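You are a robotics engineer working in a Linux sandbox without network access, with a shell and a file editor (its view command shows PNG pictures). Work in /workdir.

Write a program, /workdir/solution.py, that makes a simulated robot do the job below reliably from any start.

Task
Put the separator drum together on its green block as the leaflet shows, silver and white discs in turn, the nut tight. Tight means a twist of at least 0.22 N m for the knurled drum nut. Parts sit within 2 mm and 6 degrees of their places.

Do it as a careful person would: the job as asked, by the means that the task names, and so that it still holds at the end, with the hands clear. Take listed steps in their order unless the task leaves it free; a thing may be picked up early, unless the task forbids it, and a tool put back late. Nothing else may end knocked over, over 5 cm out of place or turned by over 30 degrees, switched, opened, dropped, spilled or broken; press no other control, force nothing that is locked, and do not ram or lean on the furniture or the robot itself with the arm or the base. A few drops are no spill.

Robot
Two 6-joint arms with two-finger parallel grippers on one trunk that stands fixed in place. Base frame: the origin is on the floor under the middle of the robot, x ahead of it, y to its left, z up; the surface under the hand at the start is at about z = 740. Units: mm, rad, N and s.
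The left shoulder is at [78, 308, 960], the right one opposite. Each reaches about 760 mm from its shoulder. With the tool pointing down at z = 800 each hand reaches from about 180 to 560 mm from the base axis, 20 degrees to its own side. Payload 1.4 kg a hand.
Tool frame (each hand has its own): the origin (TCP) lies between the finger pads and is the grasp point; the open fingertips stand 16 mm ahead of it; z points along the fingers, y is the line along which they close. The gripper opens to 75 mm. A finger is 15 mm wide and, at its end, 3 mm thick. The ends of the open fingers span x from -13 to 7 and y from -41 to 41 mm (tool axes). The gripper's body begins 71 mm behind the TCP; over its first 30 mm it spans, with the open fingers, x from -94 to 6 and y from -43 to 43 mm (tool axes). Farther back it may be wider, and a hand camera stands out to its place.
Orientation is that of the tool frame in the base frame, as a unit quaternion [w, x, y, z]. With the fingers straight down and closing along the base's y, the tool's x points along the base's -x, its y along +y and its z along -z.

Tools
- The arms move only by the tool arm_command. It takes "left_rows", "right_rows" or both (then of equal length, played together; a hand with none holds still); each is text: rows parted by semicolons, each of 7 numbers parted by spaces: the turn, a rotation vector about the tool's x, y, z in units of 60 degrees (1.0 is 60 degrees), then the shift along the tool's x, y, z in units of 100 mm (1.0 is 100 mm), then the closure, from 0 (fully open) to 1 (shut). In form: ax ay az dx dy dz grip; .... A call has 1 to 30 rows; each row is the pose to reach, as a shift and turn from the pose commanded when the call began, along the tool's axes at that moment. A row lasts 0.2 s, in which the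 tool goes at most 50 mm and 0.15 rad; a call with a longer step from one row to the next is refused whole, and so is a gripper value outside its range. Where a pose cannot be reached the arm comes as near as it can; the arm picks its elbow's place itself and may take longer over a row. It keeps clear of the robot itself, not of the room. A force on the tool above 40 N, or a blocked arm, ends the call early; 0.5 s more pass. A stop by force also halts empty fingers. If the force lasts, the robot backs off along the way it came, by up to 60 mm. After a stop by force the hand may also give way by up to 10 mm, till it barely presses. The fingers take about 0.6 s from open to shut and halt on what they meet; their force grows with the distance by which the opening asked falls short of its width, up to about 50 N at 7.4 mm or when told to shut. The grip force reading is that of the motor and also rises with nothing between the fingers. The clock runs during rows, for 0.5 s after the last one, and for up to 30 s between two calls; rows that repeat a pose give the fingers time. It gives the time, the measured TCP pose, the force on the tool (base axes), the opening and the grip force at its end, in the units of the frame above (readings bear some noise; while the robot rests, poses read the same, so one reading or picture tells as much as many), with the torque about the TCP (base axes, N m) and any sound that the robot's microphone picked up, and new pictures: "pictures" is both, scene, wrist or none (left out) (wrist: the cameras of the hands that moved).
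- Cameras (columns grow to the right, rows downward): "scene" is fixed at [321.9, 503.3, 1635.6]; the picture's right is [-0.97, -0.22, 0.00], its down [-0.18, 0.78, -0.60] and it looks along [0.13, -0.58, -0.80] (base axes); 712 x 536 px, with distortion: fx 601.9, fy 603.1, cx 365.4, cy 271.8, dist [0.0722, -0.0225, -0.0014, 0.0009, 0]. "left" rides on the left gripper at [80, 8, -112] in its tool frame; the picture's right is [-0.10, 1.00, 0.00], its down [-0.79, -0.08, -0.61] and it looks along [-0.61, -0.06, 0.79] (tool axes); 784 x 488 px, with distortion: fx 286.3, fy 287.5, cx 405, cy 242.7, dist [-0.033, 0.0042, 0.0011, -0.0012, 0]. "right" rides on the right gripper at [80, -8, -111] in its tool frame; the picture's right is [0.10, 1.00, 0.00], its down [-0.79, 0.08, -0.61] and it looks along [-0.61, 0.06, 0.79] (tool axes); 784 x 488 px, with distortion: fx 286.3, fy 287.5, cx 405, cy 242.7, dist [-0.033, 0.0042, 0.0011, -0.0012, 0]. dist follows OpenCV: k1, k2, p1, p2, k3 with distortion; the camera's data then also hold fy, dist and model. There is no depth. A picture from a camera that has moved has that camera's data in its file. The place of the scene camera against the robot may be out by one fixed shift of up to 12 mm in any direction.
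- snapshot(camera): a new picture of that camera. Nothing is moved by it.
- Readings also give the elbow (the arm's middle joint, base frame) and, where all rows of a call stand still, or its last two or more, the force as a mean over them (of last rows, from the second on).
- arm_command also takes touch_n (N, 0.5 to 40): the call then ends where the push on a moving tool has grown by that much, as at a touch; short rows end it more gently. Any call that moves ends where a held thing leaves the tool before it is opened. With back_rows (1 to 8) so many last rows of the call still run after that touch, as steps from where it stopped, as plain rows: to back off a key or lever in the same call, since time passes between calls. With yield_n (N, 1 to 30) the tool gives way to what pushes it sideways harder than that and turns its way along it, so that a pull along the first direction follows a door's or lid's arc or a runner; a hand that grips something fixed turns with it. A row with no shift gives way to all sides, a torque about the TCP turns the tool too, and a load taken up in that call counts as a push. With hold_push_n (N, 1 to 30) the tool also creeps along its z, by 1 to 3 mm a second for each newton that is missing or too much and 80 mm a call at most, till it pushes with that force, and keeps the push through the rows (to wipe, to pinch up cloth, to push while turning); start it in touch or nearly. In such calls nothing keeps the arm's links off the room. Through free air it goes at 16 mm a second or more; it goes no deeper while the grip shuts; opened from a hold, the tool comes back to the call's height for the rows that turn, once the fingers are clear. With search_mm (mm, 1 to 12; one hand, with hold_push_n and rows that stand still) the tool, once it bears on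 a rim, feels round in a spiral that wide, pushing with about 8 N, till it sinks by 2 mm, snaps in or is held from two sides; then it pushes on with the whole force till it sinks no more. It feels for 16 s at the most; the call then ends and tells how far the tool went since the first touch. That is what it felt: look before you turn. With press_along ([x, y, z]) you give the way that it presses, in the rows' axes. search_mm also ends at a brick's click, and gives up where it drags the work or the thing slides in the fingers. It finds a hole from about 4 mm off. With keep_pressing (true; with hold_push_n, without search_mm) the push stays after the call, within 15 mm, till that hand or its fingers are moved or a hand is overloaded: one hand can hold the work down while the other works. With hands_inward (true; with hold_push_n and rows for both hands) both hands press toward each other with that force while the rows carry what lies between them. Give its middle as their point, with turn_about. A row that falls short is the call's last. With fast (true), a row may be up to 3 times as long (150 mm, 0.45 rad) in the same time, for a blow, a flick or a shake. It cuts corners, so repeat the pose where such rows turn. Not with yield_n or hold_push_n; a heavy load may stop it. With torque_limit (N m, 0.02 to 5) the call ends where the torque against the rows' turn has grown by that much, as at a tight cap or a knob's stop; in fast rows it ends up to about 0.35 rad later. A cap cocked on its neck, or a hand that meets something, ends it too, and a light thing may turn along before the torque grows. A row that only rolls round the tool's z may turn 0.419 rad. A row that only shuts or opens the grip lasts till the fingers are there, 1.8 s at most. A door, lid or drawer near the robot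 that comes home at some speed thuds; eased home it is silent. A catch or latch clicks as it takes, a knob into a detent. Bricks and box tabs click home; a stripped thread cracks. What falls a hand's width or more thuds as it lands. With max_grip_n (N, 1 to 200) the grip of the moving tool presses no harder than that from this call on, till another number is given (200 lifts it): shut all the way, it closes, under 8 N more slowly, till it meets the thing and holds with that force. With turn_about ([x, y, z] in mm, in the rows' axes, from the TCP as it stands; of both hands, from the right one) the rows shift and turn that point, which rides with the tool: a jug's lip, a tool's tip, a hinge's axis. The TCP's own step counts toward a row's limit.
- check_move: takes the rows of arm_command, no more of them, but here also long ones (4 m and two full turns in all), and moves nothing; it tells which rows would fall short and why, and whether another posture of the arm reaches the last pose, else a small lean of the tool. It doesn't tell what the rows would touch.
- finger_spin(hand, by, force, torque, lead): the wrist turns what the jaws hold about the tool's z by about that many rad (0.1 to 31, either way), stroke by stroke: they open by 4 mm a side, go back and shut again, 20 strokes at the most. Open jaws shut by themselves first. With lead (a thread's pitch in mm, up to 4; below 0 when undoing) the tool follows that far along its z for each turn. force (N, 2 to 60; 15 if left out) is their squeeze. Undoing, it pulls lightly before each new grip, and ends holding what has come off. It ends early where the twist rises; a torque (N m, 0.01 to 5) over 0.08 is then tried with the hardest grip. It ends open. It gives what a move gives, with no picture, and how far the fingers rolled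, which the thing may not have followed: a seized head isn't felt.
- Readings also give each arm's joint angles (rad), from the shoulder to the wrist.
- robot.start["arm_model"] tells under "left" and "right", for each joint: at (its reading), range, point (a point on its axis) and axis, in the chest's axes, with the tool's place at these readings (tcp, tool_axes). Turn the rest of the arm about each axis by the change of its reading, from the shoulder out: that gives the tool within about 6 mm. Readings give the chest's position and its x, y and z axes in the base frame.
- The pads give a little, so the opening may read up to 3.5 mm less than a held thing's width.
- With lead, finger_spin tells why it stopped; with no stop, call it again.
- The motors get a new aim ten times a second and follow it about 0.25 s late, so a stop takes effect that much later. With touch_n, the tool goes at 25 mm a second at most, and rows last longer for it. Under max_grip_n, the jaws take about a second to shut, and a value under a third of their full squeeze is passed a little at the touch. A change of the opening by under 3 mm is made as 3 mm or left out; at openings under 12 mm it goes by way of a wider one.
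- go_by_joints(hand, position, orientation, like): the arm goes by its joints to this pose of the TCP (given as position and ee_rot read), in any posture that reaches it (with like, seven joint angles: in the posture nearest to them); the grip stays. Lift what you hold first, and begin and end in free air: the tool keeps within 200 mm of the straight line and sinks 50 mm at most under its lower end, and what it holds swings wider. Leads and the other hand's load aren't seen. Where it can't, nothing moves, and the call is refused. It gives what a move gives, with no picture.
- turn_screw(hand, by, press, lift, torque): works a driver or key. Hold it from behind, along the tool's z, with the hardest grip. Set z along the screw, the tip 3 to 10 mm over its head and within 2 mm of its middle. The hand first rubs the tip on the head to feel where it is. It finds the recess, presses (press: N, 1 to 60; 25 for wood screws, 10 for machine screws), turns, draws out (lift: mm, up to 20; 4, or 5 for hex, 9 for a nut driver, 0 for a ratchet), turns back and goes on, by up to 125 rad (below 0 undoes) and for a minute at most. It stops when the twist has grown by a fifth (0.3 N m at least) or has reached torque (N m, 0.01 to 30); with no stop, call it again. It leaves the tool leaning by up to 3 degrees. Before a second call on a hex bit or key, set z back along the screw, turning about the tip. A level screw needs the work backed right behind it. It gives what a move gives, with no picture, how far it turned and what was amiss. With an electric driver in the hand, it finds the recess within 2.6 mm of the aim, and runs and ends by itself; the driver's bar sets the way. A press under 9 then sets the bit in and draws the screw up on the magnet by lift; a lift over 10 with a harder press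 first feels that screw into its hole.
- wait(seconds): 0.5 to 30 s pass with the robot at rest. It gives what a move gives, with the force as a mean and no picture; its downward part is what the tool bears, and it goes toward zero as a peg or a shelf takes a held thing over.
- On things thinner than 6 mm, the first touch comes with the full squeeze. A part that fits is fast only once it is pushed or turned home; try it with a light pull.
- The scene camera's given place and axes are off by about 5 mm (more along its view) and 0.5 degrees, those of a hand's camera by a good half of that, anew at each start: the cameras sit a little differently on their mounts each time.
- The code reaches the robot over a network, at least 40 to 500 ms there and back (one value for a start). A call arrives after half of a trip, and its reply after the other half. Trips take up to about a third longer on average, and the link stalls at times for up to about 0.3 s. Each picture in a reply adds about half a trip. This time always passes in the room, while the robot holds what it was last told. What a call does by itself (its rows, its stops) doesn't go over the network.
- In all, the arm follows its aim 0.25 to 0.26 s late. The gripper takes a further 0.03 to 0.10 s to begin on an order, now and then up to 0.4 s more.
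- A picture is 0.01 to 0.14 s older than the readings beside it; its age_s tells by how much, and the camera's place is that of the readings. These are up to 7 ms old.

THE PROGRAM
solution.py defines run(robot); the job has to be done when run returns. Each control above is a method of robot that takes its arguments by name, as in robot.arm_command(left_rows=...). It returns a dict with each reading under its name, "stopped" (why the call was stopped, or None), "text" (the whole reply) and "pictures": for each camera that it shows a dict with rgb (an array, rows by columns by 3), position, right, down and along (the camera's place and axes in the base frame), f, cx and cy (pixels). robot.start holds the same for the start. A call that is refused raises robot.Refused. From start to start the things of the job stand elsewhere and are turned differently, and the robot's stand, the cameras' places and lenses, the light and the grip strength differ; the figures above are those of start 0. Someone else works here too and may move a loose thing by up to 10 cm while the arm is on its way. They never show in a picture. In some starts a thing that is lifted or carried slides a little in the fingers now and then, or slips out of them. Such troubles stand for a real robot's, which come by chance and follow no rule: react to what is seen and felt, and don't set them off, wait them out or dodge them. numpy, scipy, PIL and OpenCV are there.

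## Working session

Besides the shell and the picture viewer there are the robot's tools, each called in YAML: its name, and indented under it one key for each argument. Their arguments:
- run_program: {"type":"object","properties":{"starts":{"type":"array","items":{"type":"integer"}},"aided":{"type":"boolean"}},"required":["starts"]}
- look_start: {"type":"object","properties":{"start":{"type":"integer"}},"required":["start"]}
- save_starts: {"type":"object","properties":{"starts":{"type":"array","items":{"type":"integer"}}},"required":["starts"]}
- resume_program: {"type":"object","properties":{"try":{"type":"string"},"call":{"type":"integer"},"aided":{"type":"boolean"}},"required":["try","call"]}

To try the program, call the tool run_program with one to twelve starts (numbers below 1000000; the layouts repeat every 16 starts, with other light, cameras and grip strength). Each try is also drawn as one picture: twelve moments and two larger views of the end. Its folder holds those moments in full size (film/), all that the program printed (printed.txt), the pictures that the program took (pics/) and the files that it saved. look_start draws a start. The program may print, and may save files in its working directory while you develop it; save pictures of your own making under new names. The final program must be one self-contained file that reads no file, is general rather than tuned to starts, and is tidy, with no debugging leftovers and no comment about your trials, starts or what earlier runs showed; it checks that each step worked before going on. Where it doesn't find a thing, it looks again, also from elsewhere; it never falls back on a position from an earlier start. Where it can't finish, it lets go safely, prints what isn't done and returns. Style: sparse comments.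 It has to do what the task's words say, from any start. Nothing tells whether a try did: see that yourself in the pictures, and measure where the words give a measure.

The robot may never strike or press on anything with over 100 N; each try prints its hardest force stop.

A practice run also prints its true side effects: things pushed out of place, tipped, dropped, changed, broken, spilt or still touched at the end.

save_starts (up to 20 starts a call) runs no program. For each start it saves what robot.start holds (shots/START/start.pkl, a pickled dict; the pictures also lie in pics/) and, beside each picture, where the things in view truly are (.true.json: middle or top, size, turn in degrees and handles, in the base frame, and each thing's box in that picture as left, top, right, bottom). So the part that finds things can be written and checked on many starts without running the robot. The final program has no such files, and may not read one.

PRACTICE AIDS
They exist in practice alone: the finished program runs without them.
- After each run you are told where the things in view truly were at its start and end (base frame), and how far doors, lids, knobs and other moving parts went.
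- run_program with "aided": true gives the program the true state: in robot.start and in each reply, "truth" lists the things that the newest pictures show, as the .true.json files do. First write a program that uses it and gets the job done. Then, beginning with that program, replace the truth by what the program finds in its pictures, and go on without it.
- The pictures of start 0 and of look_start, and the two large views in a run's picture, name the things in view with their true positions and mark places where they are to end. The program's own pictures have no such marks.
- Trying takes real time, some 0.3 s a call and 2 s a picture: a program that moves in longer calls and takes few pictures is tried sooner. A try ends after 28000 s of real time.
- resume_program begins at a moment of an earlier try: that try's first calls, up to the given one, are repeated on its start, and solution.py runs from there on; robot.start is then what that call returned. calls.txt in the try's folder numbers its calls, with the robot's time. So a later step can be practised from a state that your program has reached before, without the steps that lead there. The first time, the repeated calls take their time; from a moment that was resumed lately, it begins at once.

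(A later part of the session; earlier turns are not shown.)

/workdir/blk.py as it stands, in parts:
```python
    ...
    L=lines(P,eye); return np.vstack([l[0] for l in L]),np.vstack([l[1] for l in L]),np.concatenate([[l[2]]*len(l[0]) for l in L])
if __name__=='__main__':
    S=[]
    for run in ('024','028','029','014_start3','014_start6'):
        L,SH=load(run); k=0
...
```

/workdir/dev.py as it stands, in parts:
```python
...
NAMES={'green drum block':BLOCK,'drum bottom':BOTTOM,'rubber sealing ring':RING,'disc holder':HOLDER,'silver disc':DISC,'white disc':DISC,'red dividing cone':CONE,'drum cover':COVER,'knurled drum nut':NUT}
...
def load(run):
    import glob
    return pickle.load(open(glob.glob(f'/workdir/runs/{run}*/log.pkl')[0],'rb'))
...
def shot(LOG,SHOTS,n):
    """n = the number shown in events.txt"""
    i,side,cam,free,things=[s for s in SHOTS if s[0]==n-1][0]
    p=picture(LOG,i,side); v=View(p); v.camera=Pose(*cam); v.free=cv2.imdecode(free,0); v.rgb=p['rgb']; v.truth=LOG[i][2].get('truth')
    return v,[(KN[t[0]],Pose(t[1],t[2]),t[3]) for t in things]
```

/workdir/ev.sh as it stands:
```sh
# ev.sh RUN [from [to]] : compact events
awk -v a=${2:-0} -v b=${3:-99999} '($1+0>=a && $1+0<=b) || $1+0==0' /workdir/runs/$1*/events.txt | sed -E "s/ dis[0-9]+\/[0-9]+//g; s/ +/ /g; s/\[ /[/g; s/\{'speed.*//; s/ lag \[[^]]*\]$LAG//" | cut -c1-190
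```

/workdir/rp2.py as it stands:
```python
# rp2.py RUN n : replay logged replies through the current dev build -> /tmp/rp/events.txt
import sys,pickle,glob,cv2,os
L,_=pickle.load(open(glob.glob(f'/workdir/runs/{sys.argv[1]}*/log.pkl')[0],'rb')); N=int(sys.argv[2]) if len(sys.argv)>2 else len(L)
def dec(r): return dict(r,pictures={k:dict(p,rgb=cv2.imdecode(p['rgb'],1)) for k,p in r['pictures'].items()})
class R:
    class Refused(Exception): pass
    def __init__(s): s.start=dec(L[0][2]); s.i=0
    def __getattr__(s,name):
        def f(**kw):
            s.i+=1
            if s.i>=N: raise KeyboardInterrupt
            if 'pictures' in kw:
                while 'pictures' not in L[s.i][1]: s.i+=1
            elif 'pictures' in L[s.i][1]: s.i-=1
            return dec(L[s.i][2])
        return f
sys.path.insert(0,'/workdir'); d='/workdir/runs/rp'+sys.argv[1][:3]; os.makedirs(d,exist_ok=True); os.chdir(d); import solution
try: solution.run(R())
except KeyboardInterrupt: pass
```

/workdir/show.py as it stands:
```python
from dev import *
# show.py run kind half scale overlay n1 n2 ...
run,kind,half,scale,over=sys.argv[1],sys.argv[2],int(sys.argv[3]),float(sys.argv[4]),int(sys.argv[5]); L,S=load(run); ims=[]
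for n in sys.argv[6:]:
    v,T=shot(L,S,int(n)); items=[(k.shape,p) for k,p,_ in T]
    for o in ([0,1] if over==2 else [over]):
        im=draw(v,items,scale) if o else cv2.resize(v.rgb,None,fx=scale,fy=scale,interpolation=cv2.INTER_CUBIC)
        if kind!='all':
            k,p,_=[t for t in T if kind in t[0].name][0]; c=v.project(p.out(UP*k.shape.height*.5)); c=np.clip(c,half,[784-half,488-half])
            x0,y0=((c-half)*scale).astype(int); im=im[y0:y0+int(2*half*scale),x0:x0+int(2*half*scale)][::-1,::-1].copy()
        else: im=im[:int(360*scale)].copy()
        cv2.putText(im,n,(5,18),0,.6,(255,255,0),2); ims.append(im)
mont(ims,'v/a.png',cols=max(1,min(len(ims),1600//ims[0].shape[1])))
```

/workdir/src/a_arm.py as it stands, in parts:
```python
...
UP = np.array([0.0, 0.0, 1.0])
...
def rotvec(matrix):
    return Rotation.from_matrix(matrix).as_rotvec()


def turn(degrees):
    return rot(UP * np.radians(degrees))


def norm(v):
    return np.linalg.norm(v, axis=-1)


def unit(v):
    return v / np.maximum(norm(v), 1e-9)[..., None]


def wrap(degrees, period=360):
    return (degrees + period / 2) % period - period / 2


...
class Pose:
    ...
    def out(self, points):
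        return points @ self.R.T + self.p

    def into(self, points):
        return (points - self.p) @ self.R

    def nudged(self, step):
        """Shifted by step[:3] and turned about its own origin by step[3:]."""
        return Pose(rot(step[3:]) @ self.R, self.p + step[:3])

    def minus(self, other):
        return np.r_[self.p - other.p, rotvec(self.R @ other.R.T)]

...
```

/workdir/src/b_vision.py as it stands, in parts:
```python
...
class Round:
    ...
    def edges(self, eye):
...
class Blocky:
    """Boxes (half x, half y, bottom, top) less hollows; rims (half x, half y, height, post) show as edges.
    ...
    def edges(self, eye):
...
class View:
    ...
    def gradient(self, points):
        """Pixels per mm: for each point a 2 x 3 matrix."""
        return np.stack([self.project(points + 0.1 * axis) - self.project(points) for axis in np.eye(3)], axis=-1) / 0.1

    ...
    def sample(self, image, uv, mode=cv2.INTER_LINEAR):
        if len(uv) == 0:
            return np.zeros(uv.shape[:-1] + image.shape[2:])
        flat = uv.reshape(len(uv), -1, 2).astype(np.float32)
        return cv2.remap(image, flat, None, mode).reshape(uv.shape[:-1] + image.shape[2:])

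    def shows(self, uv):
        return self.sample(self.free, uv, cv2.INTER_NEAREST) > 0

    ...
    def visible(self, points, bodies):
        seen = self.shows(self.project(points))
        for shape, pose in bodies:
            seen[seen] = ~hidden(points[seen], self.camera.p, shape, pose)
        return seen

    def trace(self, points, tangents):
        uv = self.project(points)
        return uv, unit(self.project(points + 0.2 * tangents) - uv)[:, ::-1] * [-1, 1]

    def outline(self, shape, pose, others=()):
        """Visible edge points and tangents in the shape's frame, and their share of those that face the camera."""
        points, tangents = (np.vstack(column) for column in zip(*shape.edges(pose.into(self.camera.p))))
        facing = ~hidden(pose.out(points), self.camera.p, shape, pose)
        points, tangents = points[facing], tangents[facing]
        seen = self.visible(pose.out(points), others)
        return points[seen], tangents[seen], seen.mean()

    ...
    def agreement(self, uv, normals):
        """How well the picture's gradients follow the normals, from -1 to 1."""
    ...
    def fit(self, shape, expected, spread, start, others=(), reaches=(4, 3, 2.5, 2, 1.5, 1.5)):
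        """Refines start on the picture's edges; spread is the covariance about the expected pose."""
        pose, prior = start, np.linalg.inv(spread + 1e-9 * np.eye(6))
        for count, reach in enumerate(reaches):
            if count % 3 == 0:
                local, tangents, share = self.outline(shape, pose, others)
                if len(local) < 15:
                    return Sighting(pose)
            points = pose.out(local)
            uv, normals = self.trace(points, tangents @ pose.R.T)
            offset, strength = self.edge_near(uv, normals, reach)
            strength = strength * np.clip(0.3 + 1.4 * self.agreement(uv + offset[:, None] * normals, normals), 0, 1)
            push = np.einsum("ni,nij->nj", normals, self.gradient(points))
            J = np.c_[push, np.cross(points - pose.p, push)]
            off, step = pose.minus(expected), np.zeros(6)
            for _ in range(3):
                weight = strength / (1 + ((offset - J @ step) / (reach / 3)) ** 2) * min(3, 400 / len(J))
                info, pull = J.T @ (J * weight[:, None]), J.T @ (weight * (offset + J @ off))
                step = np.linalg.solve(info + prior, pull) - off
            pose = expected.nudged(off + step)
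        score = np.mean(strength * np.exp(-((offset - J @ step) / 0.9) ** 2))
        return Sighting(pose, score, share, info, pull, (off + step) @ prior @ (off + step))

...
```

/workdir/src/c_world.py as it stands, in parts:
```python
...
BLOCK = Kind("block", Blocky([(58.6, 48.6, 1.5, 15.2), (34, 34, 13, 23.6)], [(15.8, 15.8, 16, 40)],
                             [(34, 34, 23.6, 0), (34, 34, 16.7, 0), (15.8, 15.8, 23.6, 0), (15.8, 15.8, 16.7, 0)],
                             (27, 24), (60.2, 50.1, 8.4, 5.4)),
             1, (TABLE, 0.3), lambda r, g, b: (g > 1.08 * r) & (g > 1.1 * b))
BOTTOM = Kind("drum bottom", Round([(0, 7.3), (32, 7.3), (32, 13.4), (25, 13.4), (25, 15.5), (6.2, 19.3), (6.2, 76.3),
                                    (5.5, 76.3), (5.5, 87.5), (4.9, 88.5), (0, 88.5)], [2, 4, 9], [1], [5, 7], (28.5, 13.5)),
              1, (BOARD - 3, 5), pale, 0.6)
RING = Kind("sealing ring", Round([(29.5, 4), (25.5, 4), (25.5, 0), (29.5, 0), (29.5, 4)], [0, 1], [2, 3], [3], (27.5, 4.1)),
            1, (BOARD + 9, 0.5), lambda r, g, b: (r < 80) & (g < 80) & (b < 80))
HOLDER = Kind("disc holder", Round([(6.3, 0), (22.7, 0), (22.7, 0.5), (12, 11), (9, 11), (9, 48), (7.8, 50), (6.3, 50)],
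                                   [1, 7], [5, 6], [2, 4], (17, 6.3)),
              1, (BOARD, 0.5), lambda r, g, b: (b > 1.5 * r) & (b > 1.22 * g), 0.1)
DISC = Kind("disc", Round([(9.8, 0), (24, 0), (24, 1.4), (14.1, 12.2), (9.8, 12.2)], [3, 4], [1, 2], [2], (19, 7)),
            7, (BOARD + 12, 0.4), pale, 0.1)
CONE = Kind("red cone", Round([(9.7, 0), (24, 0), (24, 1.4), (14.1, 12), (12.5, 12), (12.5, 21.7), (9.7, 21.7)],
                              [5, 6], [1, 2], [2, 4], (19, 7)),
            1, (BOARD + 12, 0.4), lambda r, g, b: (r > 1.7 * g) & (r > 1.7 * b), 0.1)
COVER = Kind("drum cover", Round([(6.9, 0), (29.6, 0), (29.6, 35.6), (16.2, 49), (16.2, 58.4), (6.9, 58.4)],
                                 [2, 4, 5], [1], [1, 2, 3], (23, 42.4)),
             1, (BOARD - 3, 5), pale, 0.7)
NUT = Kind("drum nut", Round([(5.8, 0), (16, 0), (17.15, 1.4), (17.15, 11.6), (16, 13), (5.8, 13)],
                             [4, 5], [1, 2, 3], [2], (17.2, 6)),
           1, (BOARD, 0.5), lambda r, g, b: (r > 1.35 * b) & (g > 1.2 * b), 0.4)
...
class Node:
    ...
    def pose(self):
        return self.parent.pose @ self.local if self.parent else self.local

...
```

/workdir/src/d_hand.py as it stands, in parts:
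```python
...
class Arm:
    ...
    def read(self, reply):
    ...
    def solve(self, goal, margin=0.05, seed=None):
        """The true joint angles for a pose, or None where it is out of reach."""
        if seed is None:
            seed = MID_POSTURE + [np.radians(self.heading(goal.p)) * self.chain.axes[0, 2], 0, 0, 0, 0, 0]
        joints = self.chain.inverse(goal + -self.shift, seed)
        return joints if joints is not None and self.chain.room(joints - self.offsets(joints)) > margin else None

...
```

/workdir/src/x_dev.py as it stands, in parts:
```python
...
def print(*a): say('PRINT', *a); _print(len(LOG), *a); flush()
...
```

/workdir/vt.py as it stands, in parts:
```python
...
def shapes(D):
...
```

```bash
cd /workdir; for r in 024 027 022 023; do ls -l --time-style=full-iso runs/$r*/ | awk '{print $7,$9}' | sed 's/\.[0-9]* / /' | grep -E "solution|ck356|events" | tr '\n' ' '; echo; done; sh ev.sh rp028 | grep -E "trim|dip|move r" | tail -8;  python3 show.py rp028 block 130 3 2 31
```

```text
04:05:35 ck356.pkl 04:45:22 events.txt 03:46:55 solution.py 
05:12:29 ck356.pkl 05:43:21 events.txt 05:12:27 solution.py 
02:49:48 events.txt 02:17:46 solution.py 
03:35:05 events.txt 02:53:04 solution.py 
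 23 move r t48 [432.3 -68.4 876.9] d [-1.5 2.3 -0.8] err [-0.3 -1.1 -1.4 -0. -0.2 0.8]
 25 move r t51 [430.6 -66.8 876.9] d [-2.2 3.2 1.6] err [-0.7 -0.1 -1.1 0.2 -0.1 0.8]
 28 move r t60 [432.8 -68.9 841.7] d [2.4 -0.8 -33.9] err [0.3 -0.1 0.6 0. -0.4 0. ]
 30 move r t63 [435.3 -67.8 820.3] d [3.8 -0. -21.7] err [-0.2 -0.1 -0.6 -0.1 -0.4 0.3]
 30 trim 0.33 -> 0.33 in 0
 35 dip False 9.4 -> 9.7 [0.5 0.7 0.3]
 37 move r t64 [431.7 -66.7 876.7] d [-3.9 0.9 56.7] err [3.9 -0.9 -56.7 -0.3 -0.6 23.9]
 39 move r t67 [431.5 -66.7 876.6] d [-4. 0.9 56.6] err [2.8 -1.6 -60.7 -0.7 -0.1 23.9]
```

View /workdir/v/a.png

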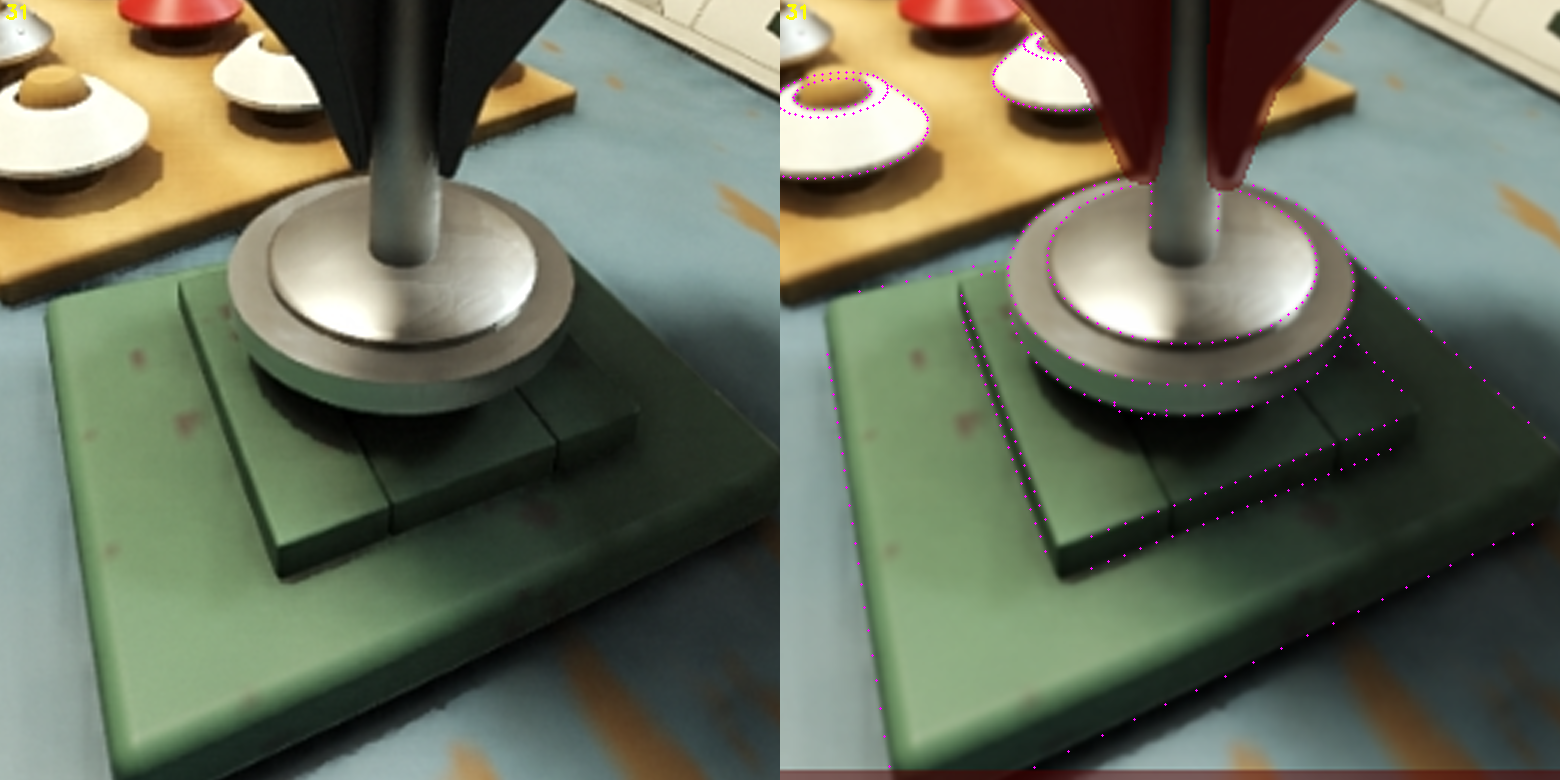

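```bash
cd /workdir; cat > t10.py <<'E'
from dev import *
for run,ns in (('028',[15,29,31,33,50,54,61,78,186,203,225]),('029',[23,33,41,49]),('024',[n for n in range(10,36)])):
    L,SH=load(run)
    for n in ns:
        if not any(s[0]==n-1 for s in SH): continue
        v,T=shot(L,SH,n); d={t[0]:t[1] for t in T}
        if norm((d[BOTTOM].p-d[BLOCK].p)[:2])>15 or norm(v.camera.p-d[BOTTOM].p)>200: continue
        sp=np.diag([3,3,3,.03,.03,.03])**2
        B=v.fit(BLOCK.shape,d[BLOCK],sp,d[BLOCK],[(BOTTOM.shape,d[BOTTOM])]); D=v.fit(BOTTOM.shape,d[BOTTOM],sp,d[BOTTOM],[])
        t={x['name']:x for x in v.truth}; tr=np.array(t['drum bottom']['centre'])-t['green drum block']['centre']+12*UP
        Rb=turn(d[BLOCK].yaw)@B.pose.R.T
        f=lambda z:Rb@(D.pose.out(UP*z)-B.pose.p)
        print(run,n,'%.2f %.2f'%(B.score,D.score),'free mid',f(44.3).round(1),'true',tr,'est mid',(d[BOTTOM].out(UP*44.3)-d[BLOCK].p).round(1),'| free plate',f(13).round(1),'est',(d[BOTTOM].out(UP*13)-d[BLOCK].p).round(1),'blocktilt',(rotvec(Rb)*57).round(1),'cam',(v.camera.p-d[BOTTOM].p).round(0))
E
python3 t10.py | sed -E 's/ +/ /g'
```

```text
028 15 0.64 0.53 free mid [ -0.3 1.3 130.2] true [ 0. 2. 129.] est mid [ 0.9 1.2 129.1] | free plate [-0.2 1.2 98.9] est [ 0.9 1.2 97.8] blocktilt [-0.3 -0.2 0.2] cam [-106. -83. 111.]
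028 29 0.60 0.65 free mid [-2.9 1.2 95.3] true [-3. 2. 94.] est mid [-1.7 1.2 94.9] | free plate [-2.1 1. 64. ] est [-1.4 1.2 63.6] blocktilt [-0.3 -0.6 -0.1] cam [ -67. -117. 109.]
028 31 0.64 0.67 free mid [ 0.8 0.8 72.7] true [ 1. 2. 71.] est mid [ 1.5 0.6 72.8] | free plate [ 1.5 0.5 41.4] est [ 1.7 0.4 41.5] blocktilt [-0.1 -0.6 0. ] cam [ -66. -116. 110.]
028 33 0.64 0.68 free mid [ 1.2 1.4 72.9] true [ 1. 3. 72.] est mid [ 1.7 1.2 73.2] | free plate [ 1.9 1.1 41.6] est [ 2. 1. 41.9] blocktilt [-0. -0.6 -0.1] cam [ -66. -117. 110.]
028 50 0.59 0.64 free mid [-2.1 2.7 94.7] true [-2. 3. 93.] est mid [-1.2 2.7 94.3] | free plate [-1.9 2.5 63.4] est [-1.2 2.8 63. ] blocktilt [-0.3 -0.5 -0.1] cam [ -69. -115. 110.]
028 54 0.65 0.67 free mid [ 1.1 0.4 73.1] true [ 1. 2. 72.] est mid [ 1.8 0.6 72.9] | free plate [ 1.3 0.1 41.9] est [ 1.8 0.5 41.6] blocktilt [-0.2 -0.5 -0. ] cam [ -70. -114. 111.]
028 61 0.64 0.67 free mid [ 1.8 1.3 73.8] true [ 2. 3. 72.] est mid [ 2.4 1.4 73.7] | free plate [ 2.2 1.1 42.5] est [ 2.5 1.3 42.4] blocktilt [-0. -0.5 -0.1] cam [ -70. -114. 110.]
028 78 0.58 0.65 free mid [-1.5 1.1 93.9] true [-2. 2. 93.] est mid [-0.7 0.8 93.8] | free plate [-1. 0.9 62.6] est [-0.4 0.8 62.5] blocktilt [-0.3 -0.5 -0.1] cam [ -71. -114. 109.]
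028 186 0.63 0.66 free mid [ 1.5 2.3 73.9] true [ 2. 4. 72.] est mid [ 1.8 2. 74.1] | free plate [ 1.8 2.1 42.6] est [ 1.9 1.8 42.8] blocktilt [-0. -0.4 -0. ] cam [ -71. -113. 110.]
028 203 0.64 0.66 free mid [ 2.8 2. 74.4] true [ 3. 3. 73.] est mid [ 2.8 1.5 75. ] | free plate [ 3.2 1.6 43.2] est [ 3. 1.2 43.7] blocktilt [ 0. -0.4 -0.1] cam [ -72. -112. 109.]
028 225 0.64 0.66 free mid [ 1.5 1. 72.7] true [ 2. 2. 71.] est mid [ 1.8 0.9 72.7] | free plate [ 1.6 0.8 41.4] est [ 1.8 0.8 41.4] blocktilt [-0.1 -0.4 0. ] cam [ -73. -112. 110.]
029 23 0.60 0.47 free mid [ -1.7 0.7 128.3] true [ -2. 0. 128.] est mid [ -1.2 0.6 128.5] | free plate [-1.4 0.7 97. ] est [-1.2 0.5 97.2] blocktilt [ 0. -0.3 0.2] cam [-123. -81. 84.]
029 33 0.56 0.53 free mid [-3.1 1.5 93.5] true [-3. 1. 93.] est mid [-2.3 1.5 93.9] | free plate [-2.2 1. 62.2] est [-2. 1. 62.6] blocktilt [ 0.4 -0.6 -0.1] cam [-118. -88. 84.]
029 41 0.60 0.53 free mid [ 0.5 1.6 72.1] true [ 0. 2. 72.] est mid [ 1.1 1.5 72.3] | free plate [ 1.3 1.4 40.8] est [ 1.3 1.3 41. ] blocktilt [ 0.3 -0.7 -0.1] cam [-117. -89. 84.]
024 16 0.66 0.50 free mid [ -1. -1.4 128.9] true [ -1. -1. 128.] est mid [ 0.9 -0.6 128. ] | free plate [-0.4 -1.3 97.6] est [ 1.1 -0.6 96.7] blocktilt [ 0.2 -0.6 0.1] cam [-117. -70. 104.]
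024 26 0.55 0.55 free mid [-0.2 1.1 93.4] true [-1. 2. 93.] est mid [ 0.4 1.2 93.9] | free plate [ 0.7 1. 62.1] est [ 0.7 1.1 62.6] blocktilt [ 0.4 -1.1 -0.1] cam [-96. -96. 104.]
024 30 0.59 0.53 free mid [ 1.3 1. 71.8] true [ 0. 2. 72.] est mid [ 1.5 1.5 72.3] | free plate [ 2.1 0.9 40.5] est [ 1.6 1.2 41. ] blocktilt [ 0.5 -1. -0. ] cam [-96. -95. 105.]
```

```bash
cd /workdir; cat > t11.py <<'E'
from dev import *
def edge_near(self, uv, normals, reach):
    offsets = np.arange(-np.ceil(reach) - 1.5, np.ceil(reach) + 1.6, 0.5)
    line = uv[:, None] + offsets[:, None] * normals[:, None]
    side = (normals[:, ::-1] * [1, -1])[:, None]
    colours = sum(self.sample(self.smooth, line + s * side) for s in (-1, 0, 1)) / 3
    rel = norm(colours[:, 2:] - colours[:, :-2]) / (colours[:, 1:-1].mean(axis=2) + 60)
    if MODE[0]==0: slope=rel
    else:
        c=(colours+1)**MODE[0]; slope=norm(c[:, 2:] - c[:, :-2])
    left, mid, right = slope[:, :-2], slope[:, 1:-1], slope[:, 2:]
    peak = (mid >= left) & (mid > right) & self.shows(line[:, 2:-2])
    where = offsets[2:-2] + 0.25 * (right - left) / np.maximum(2 * mid - left - right, 1e-6) * peak
    mid=rel[:,1:-1]
    strength = peak * np.clip((mid - 0.015) / (mid + 0.04), 0, 1)
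    best = np.argmax(strength * np.exp(-2 * (where / reach) ** 2), axis=1)[:, None]
    return np.take_along_axis(where, best, 1)[:, 0], np.take_along_axis(strength, best, 1)[:, 0]
View.edge_near=edge_near; MODE=[0]
if __name__=='__main__':
  R={}; modes=(0,1,1.6,2.2)
  for run in ('028','029','024','014_start3','014_start6'):
    L,SH=load(run); cnt={}
    for s in SH:
        n=s[0]+1; v,T=shot(L,SH,n); b=[t for t in T if t[0] is BLOCK and t[2]]
        if not b or norm(v.camera.p-b[0][1].p)>290: continue
        b=b[0][1]; bod=lambda me:[(t[0].shape,t[1]) for t in T if t[1] is not me]
        if v.outline(BLOCK.shape,b,bod(b))[2]<.45: continue
        tb=[x for x in v.truth if x['name']=='green drum block']
        for k,po,seen in T:
            if k is BLOCK or not seen or norm((po.p-b.p)[:2])>12 or norm(v.camera.p-po.p)>230 or v.outline(k.shape,po,bod(po))[2]<.55: continue
            z=b.into(po.p)[2]-16.4; seats={BOTTOM:[0],RING:[13.4],HOLDER:[16.6],DISC:19.6+4*np.arange(7),CONE:[47.6],COVER:[17.6],NUT:[75.6]}[k]
            ts=[x for x in v.truth if NAMES.get(x['name']) is k]
            if not ts: continue
            t=min(ts,key=lambda x:norm(po.out(UP*k.shape.height/2)-x['centre'])); zt=t['centre'][2]-740-k.shape.height/2
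            if abs(zt-16.4-z)>3: continue
            near=seats[np.argmin(np.abs(np.array(seats)-z))]; seated=abs(near+16.4-zt)<.8 and abs(near-z)<.6
            if seated: zt=near+16.4
            key=(k.name,'seat' if seated else 'held',run,s[1]); cnt[key]=cnt.get(key,0)+1
            if cnt[key]>12: continue
            row=[]
            for m in modes:
                MODE[0]=m; sp=np.diag([3,3,3,.02,.02,.02])**2
                B=v.fit(BLOCK.shape,b,sp,b,bod(b),(2.5,2,1.5,1.5)); D=v.fit(k.shape,po,sp,po,bod(po),(2.5,2,1.5,1.5))
                row+=[100*(B.pose.into(D.pose.p)[2]-zt)/(v.camera.p-po.p)[2],D.score]
            row.append((v.camera.p-po.p)[2]/norm(v.camera.p-po.p)); R.setdefault(key,[]).append(row)
  for key in sorted(R):
    r=np.array(R[key]); r=r[r[:,-1]>.4]
    if len(r)>1: print(' '.join(key).ljust(38),len(r),'mean',r[:,:-1:2].mean(0),'sd',r[:,:-1:2].std(0),'score',r[:,1::2].mean(0))
E
time python3 t11.py | sed -E 's/ +/ /g'
```

```text
disc held 024 left 12 mean [1.11 0.73 0.47 0.34] sd [0.62 0.34 0.3 0.38] score [0.63 0.63 0.61 0.58]
disc held 024 right 7 mean [ 0.5 0.11 -0.17 -0.28] sd [0.72 0.83 0.99 1.12] score [0.57 0.58 0.55 0.52]
disc held 029 left 12 mean [1.26 0.96 0.7 0.51] sd [0.47 0.55 0.62 0.71] score [0.56 0.57 0.56 0.54]
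disc seat 024 left 10 mean [1.42 0.85 0.43 0.19] sd [0.41 0.21 0.22 0.31] score [0.61 0.62 0.61 0.59]
disc seat 024 right 7 mean [ 1.12 0.52 0.1 -0.23] sd [0.51 0.5 0.51 0.54] score [0.6 0.61 0.58 0.56]
disc seat 029 left 11 mean [2.3 1.34 0.65 0.14] sd [0.42 0.29 0.36 0.35] score [0.59 0.61 0.6 0.58]
disc holder held 024 left 2 mean [2.02 2.12 2.06 2.08] sd [0.09 0.13 0.19 0.24] score [0.62 0.64 0.67 0.68]
disc holder held 024 right 2 mean [1.92 1.97 1.85 2.17] sd [0.09 0.22 0.05 0.12] score [0.59 0.58 0.58 0.57]
disc holder held 029 left 4 mean [1.85 2.12 2.28 2.47] sd [0.31 0.27 0.07 0.15] score [0.57 0.55 0.54 0.51]
disc holder held 029 right 4 mean [2.88 3.03 3.28 3.49] sd [0.85 0.7 0.61 0.61] score [0.58 0.58 0.57 0.55]
disc holder seat 024 right 2 mean [0.71 1.22 1.62 1.92] sd [0.06 0.21 0.18 0.25] score [0.62 0.61 0.59 0.57]
disc holder seat 029 left 3 mean [2.09 2.06 2.17 2.08] sd [0.46 0.33 0.19 0.37] score [0.55 0.57 0.58 0.57]
drum bottom held 024 left 6 mean [1.3 0.94 0.69 0.52] sd [0.19 0.24 0.28 0.36] score [0.63 0.6 0.57 0.54]
drum bottom held 024 right 3 mean [0.34 0.27 0.18 0.09] sd [0.41 0.47 0.49 0.45] score [0.52 0.55 0.55 0.55]
drum bottom held 028 right 12 mean [1.28 1. 0.75 0.58] sd [0.29 0.3 0.33 0.35] score [0.63 0.65 0.64 0.63]
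drum bottom held 029 left 8 mean [1.54 1.18 0.87 0.66] sd [0.09 0.14 0.23 0.3 ] score [0.5 0.5 0.49 0.47]
drum bottom held 029 right 4 mean [ 0.55 0.4 0.16 -0.03] sd [0.45 0.31 0.2 0.18] score [0.53 0.55 0.55 0.53]
drum bottom seat 024 left 9 mean [0.99 0.73 0.55 0.42] sd [0.13 0.17 0.21 0.24] score [0.62 0.6 0.56 0.52]
drum bottom seat 024 right 8 mean [ 0.7 0.32 0. -0.21] sd [0.6 0.51 0.46 0.41] score [0.58 0.6 0.58 0.55]
drum bottom seat 029 right 2 mean [ 0.5 0.28 -0.05 -0.21] sd [0.06 0.03 0.01 0.05] score [0.51 0.53 0.51 0.49]
drum cover held 024 right 12 mean [1.19 1.02 0.81 0.63] sd [0.99 0.76 0.68 0.6 ] score [0.6 0.63 0.62 0.6 ]
drum cover held 029 right 11 mean [1.66 1.41 1.27 1.18] sd [0.44 0.47 0.54 0.68] score [0.58 0.6 0.6 0.58]
drum cover seat 024 right 3 mean [0.45 0.37 0.43 0.58] sd [0.03 0.01 0.07 0.25] score [0.57 0.59 0.58 0.56]
drum nut held 024 right 12 mean [1.62 1.46 1.42 1.33] sd [1.3 0.83 0.37 0.37] score [0.72 0.72 0.65 0.6 ]
drum nut held 029 right 11 mean [3.06 2.66 2.27 2.12] sd [0.52 0.42 0.87 1.34] score [0.7 0.7 0.65 0.6 ]
red cone held 024 left 3 mean [1.08 1.24 1.34 1.56] sd [0.32 0.38 0.36 0.36] score [0.68 0.69 0.64 0.59]
red cone held 029 left 3 mean [1.81 2. 2.02 1.97] sd [0.39 0.44 0.46 0.49] score [0.56 0.61 0.6 0.58]
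sealing ring held 024 left 12 mean [0.59 1.1 1.53 1.85] sd [0.35 0.24 0.24 0.22] score [0.69 0.63 0.58 0.53]
sealing ring held 024 right 12 mean [0.22 0.58 0.98 1.24] sd [0.51 0.57 0.71 0.83] score [0.69 0.69 0.62 0.55]
sealing ring held 029 left 12 mean [0.76 1.12 1.44 1.65] sd [0.27 0.2 0.15 0.12] score [0.63 0.63 0.58 0.54]
sealing ring held 029 right 9 mean [0.97 1.44 1.77 1.98] sd [0.32 0.31 0.35 0.49] score [0.7 0.69 0.62 0.55]
sealing ring seat 024 right 4 mean [0.67 1.08 1.46 1.72] sd [0.13 0.11 0.1 0.15] score [0.69 0.69 0.63 0.58]
real	0m27.619s
user	0m27.381s
sys	0m0.384s
```

```bash
cd /workdir; cat > ba.py <<'E'
from t11 import *
import copy
MODE[0]=float(sys.argv[1])
ROUND=[BOTTOM,RING,HOLDER,DISC,CONE,COVER,NUT]; H={BLOCK:24,BOTTOM:88.6,RING:4,HOLDER:50,DISC:12,CONE:21.8,COVER:58.4,NUT:13}
def mkblock(P):
    c,zt,zf,s,a,b,hz,rho=P
    return Blocky([(58.6,48.6,1.5,15.2),(c,c,13,zt)],[(s,s,16,40)],[(c,c,zt,0),(c,c,zf,0),(s,s,zt,0),(s,s,zf,0)],(27,24),(a,b,hz,rho))
P0={BLOCK:np.array([34,23.6,16.7,15.8,60.2,50.1,8.4,5.4])}; MAP={}
for k in ROUND:
    sec=k.shape.section; vals=[(j,x) for j in (0,1) for x in sorted(set(sec[:,j])) if not (j==0 and x==0)]
    MAP[k]=[(j,sec[:,j]==x) for j,x in vals]; P0[k]=np.array([x for j,x in vals])
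def mk(k,P):
    if k is BLOCK: return mkblock(P)
    sh=copy.copy(k.shape); sh.section=sh.section.copy()
    for (j,m),x in zip(MAP[k],P): sh.section[m,j]=x
    return sh
def allpts(sh,eye): return [np.vstack(c) for c in zip(*sh.edges(eye))]
KS=list(P0); off0=dict(zip(KS,np.cumsum([0]+[len(P0[k]) for k in KS]))); N=sum(map(len,P0.values())); P={k:P0[k].copy() for k in KS}
S=[]
for run in sys.argv[2:]:
    L,SH=load(run); last=None
    for s in SH:
        n=s[0]+1; v,T=shot(L,SH,n)
        if not v.truth or (last is not None and norm(v.camera.p-last)<4): continue
        items=[]
        for k,po,seen in T:
            ts=[x for x in v.truth if NAMES.get(x['name']) is k]
            if not seen or not ts or norm(v.camera.p-po.p)>330: continue
            c=po.out(UP*H[k]/2); t=min(ts,key=lambda x:norm((c-x['centre'])*[1,1,4]))
            if abs(c[2]-t['centre'][2])>(2 if k is DISC else 3.5) or norm(c-t['centre'])>22 or t['tilt']>3: continue
            ok=v.visible(po.out(allpts(k.shape,po.into(v.camera.p))[0]),[(a.shape,b) for a,b,_ in T])
            if ok.sum()>45: items.append([k,po,t])
        if len(items)>1 and len([e for e in S if e[0]==run])<(12 if run=='028' else 200): S.append([run,s[1],v,items,T]); last=v.camera.p
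print(len(S),'pictures')
for e in S:
    v,items,T=e[2:]; d=np.mean([np.array(t['centre'])-po.out(UP*H[k]/2) for k,po,t in items],0); v.camera=v.camera+d; e[4]=[(a,b+d,b) for a,b,_ in T]; v.cam0=v.camera
    for it in items: it.append(it[1]); it[1]=it[1]+d
for it,reach in enumerate((2.5,2,1.5,1.5,1.5,1.5,1.5)):
    A=np.eye(N)/.6**2; g=np.concatenate([P0[k]-P[k] for k in KS])/.6**2; shapes={k:mk(k,P[k]) for k in KS}; E=1e-3
    pert={k:[mk(k,P[k]+E*np.eye(len(P[k]))[i]) for i in range(len(P[k]))] for k in KS}; res={}; back=[]; sc=[]
    for run,side,v,items,T in S:
        m=6+6*len(items); Hh=np.zeros((m,m)); h=np.zeros(m); B=np.zeros((m,N)); pr=np.array([.01]*3+[1e3]*3); Hh[:6,:6]=np.diag(pr); h[:6]=pr*v.cam0.minus(v.camera)
        for i,(k,po,t,key) in enumerate(items):
            eye=po.into(v.camera.p); p,tg=allpts(shapes[k],eye); sl=slice(6+6*i,12+6*i)
            ok=v.visible(po.out(p),[(k.shape,po)]+[(a.shape,b) for a,b,c in T if c is not key]); w=po.out(p[ok])
            uv,nr=v.trace(w,tg[ok]@po.R.T); off,st=v.edge_near(uv,nr,reach); st=st*np.clip(.3+1.4*v.agreement(uv+off[:,None]*nr,nr),0,1)
            push=np.einsum('ni,nij->nj',nr,v.gradient(w)); J=np.zeros((len(w),m)); J[:,:6]=-np.c_[push,np.cross(w-v.camera.p,push)]; J[:,sl]=np.c_[push,np.cross(w-po.p,push)]
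            K=np.zeros((len(w),N))
            if it>1:
              for j,sh in enumerate(pert[k]):
                q=allpts(sh,eye)[0]
                if len(q)==len(p) and np.abs(q-p).max()<.05: K[:,off0[k]+j]=np.sum(push*(((q-p)[ok]/E)@po.R.T),1)
            W=st/(1+(off/(reach/3))**2)*2; sc.append(np.mean(st*np.exp(-(off/.9)**2)))
            Hh+=J.T@(J*W[:,None]); h+=J.T@(W*off); B+=J.T@(K*W[:,None]); A+=K.T@(K*W[:,None]); g+=K.T@(W*off)
            c=po.out(UP*H[k]/2); r=np.r_[t['centre']-c,rotvec(turn(po.yaw+wrap(t['yaw']-po.yaw,180) if k is BLOCK else po.yaw)@po.R.T)]
            G=np.eye(6); G[:3,3:]=np.cross(np.eye(3),c-po.p).T; ts=.001 if k is BLOCK else .005+.015*t['tilt']; wt=1/np.array([.35,.35,.1 if k is BLOCK else .3,ts,ts,.007])**2
            Hh[sl,sl]+=G.T@(G*wt[:,None]); h[sl]+=G.T@(wt*r); res.setdefault(k.name,[]).append([*r[:3],-r[:3]@unit(v.camera.p-c)])
        X=np.linalg.solve(Hh,np.c_[B,h]); A-=B.T@X[:,:-1]; g-=B.T@X[:,-1]; back.append(X)
    dP=np.linalg.solve(A,g)
    for k in KS: P[k]+=dP[off0[k]:off0[k]+len(P[k])]
    for (run,side,v,items,T),X in zip(S,back):
        d=X[:,-1]-X[:,:-1]@dP; v.camera=v.camera.nudged(d[:6])
        for i,e in enumerate(items): e[1]=e[1].nudged(d[6+6*i:12+6*i])
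    print(it,'score %.4f'%np.mean(sc),'rms %.4f'%np.sqrt(np.mean(np.vstack([np.array(r)[:,:3] for r in res.values()])**2)))
for k in KS:
    r=np.array(res[k.name]); print(k.name,len(r),'ray %.2f'%r[:,3].std(),P[k].round(2).tolist() if k is BLOCK else [tuple(x) for x in mk(k,P[k]).section.round(2).tolist()])
E
(python3 ba.py 1.0 024 028 029 014_start3 014_start6 > /tmp/ba1.txt 2>&1 &  python3 ba.py 1.7 024 028 029 014_start3 014_start6 > /tmp/ba2.txt 2>&1; wait); tail -10 /tmp/ba1.txt; tail -10 /tmp/ba2.txt
```

```text
Shell command timed out.
Tool interaction exceeded 880.0 seconds.
```

```bash

```

```text
(no output)
```

```bash
pkill -f ba.py; cat /tmp/ba1.txt /tmp/ba2.txt; free -m; ps aux --sort=-%mem | head -4 | cut -c1-150
```

```text
               total        used        free      shared  buff/cache   available
Mem:            3984         270        3813          13          49        3714
Swap:              0           0           0
USER       PID %CPU %MEM    VSZ   RSS TTY      STAT START   TIME COMMAND
root         1  0.1  0.3  66744 12668 ?        S<Ll 00:14   1:54 /process_api --firecracker-init --addr 0.0.0.0:2024 --max-ws-buffer-size 32768 --bloc
agent     6861  0.0  0.1   5392  4268 ?        Ss   16:34   0:00 bash /dev/fd/3
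```

```bash
cd /workdir; python3 - <<'E'
s=open('ba.py').read()
s=s.replace("S.append([run,s[1],v,items,T]); last=v.camera.p","S.append([run,s[1],v,items,T]); last=v.camera.p; v.smooth=None; v.rgb=v.rgb.copy()")
s=s.replace("        m=6+6*len(items);","        v.smooth=cv2.GaussianBlur(v.rgb.astype(np.float32),(0,0),.7); m=6+6*len(items);")
s=s.replace("        X=np.linalg.solve(Hh,np.c_[B,h]);","        v.smooth=v.grain=None; X=np.linalg.solve(Hh,np.c_[B,h]);")
s=s.replace("print(len(S),'pictures')","del L,SH; print(len(S),'pictures')")
open('ba.py','w').write(s)
E
export OMP_NUM_THREADS=1 OPENBLAS_NUM_THREADS=1; (timeout 400 python3 -u ba.py 1.0 024 028 029 014_start3 014_start6 > /tmp/ba1.txt 2>&1 &  timeout 400 python3 -u ba.py 1.7 024 028 029 014_start3 014_start6 > /tmp/ba2.txt 2>&1; wait); tail -10 /tmp/ba1.txt; tail -10 /tmp/ba2.txt
```

```text
5 score 0.5937 rms 0.1775
6 score 0.5941 rms 0.1776
block 165 ray 0.13 [33.95, 23.95, 16.82, 15.84, 59.61, 49.46, 8.19, 3.42]
drum bottom 139 ray 0.11 [(0.0, 8.89), (32.04, 8.89), (32.04, 14.88), (24.68, 14.88), (24.68, 16.91), (6.38, 19.3), (6.38, 76.3), (5.9, 76.3), (5.9, 87.5), (4.96, 89.51), (0.0, 89.51)]
sealing ring 128 ray 0.08 [(29.54, 4.91), (25.5, 4.91), (25.5, 0.6), (29.54, 0.6), (29.54, 4.91)]
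disc holder 60 ray 0.11 [(6.78, 0.85), (23.0, 0.85), (23.0, 0.84), (12.61, 11.59), (9.35, 11.59), (9.35, 47.79), (6.93, 50.62), (6.78, 50.62)]
disc 357 ray 0.09 [(9.93, 0.37), (23.93, 0.37), (23.93, 2.48), (14.01, 12.54), (9.93, 12.54)]
red cone 58 ray 0.11 [(9.92, 0.16), (23.88, 0.16), (23.88, 2.12), (14.0, 11.9), (12.44, 11.9), (12.44, 22.25), (9.92, 22.25)]
drum cover 85 ray 0.09 [(6.76, 0.44), (29.6, 0.44), (29.6, 35.98), (15.98, 49.7), (15.98, 58.59), (6.76, 58.59)]
drum nut 46 ray 0.06 [(6.14, 0.58), (16.04, 0.58), (17.2, 1.95), (17.2, 11.83), (16.04, 13.59), (6.14, 13.59)]
5 score 0.5811 rms 0.1801
6 score 0.5815 rms 0.1810
block 165 ray 0.13 [33.86, 24.05, 16.47, 16.02, 59.52, 49.35, 8.08, 2.78]
drum bottom 139 ray 0.12 [(0.0, 8.69), (31.96, 8.69), (31.96, 14.81), (24.5, 14.81), (24.5, 16.83), (6.41, 19.3), (6.41, 76.3), (5.9, 76.3), (5.9, 87.5), (4.84, 89.43), (0.0, 89.43)]
sealing ring 128 ray 0.07 [(29.63, 5.1), (25.54, 5.1), (25.54, 0.38), (29.63, 0.38), (29.63, 5.1)]
disc holder 60 ray 0.12 [(6.9, 0.8), (23.09, 0.8), (23.09, 0.85), (12.69, 11.66), (9.45, 11.66), (9.45, 47.68), (7.11, 50.73), (6.9, 50.73)]
disc 357 ray 0.10 [(10.04, 0.49), (23.88, 0.49), (23.88, 2.43), (13.92, 12.47), (10.04, 12.47)]
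red cone 58 ray 0.09 [(10.04, 0.25), (24.01, 0.25), (24.01, 2.0), (14.07, 11.97), (12.47, 11.97), (12.47, 22.21), (10.04, 22.21)]
drum cover 85 ray 0.08 [(7.01, 0.39), (29.61, 0.39), (29.61, 35.98), (15.93, 49.72), (15.93, 58.54), (7.01, 58.54)]
drum nut 46 ray 0.07 [(6.31, 0.47), (16.0, 0.47), (17.33, 2.08), (17.33, 11.72), (16.0, 13.6), (6.31, 13.6)]
```

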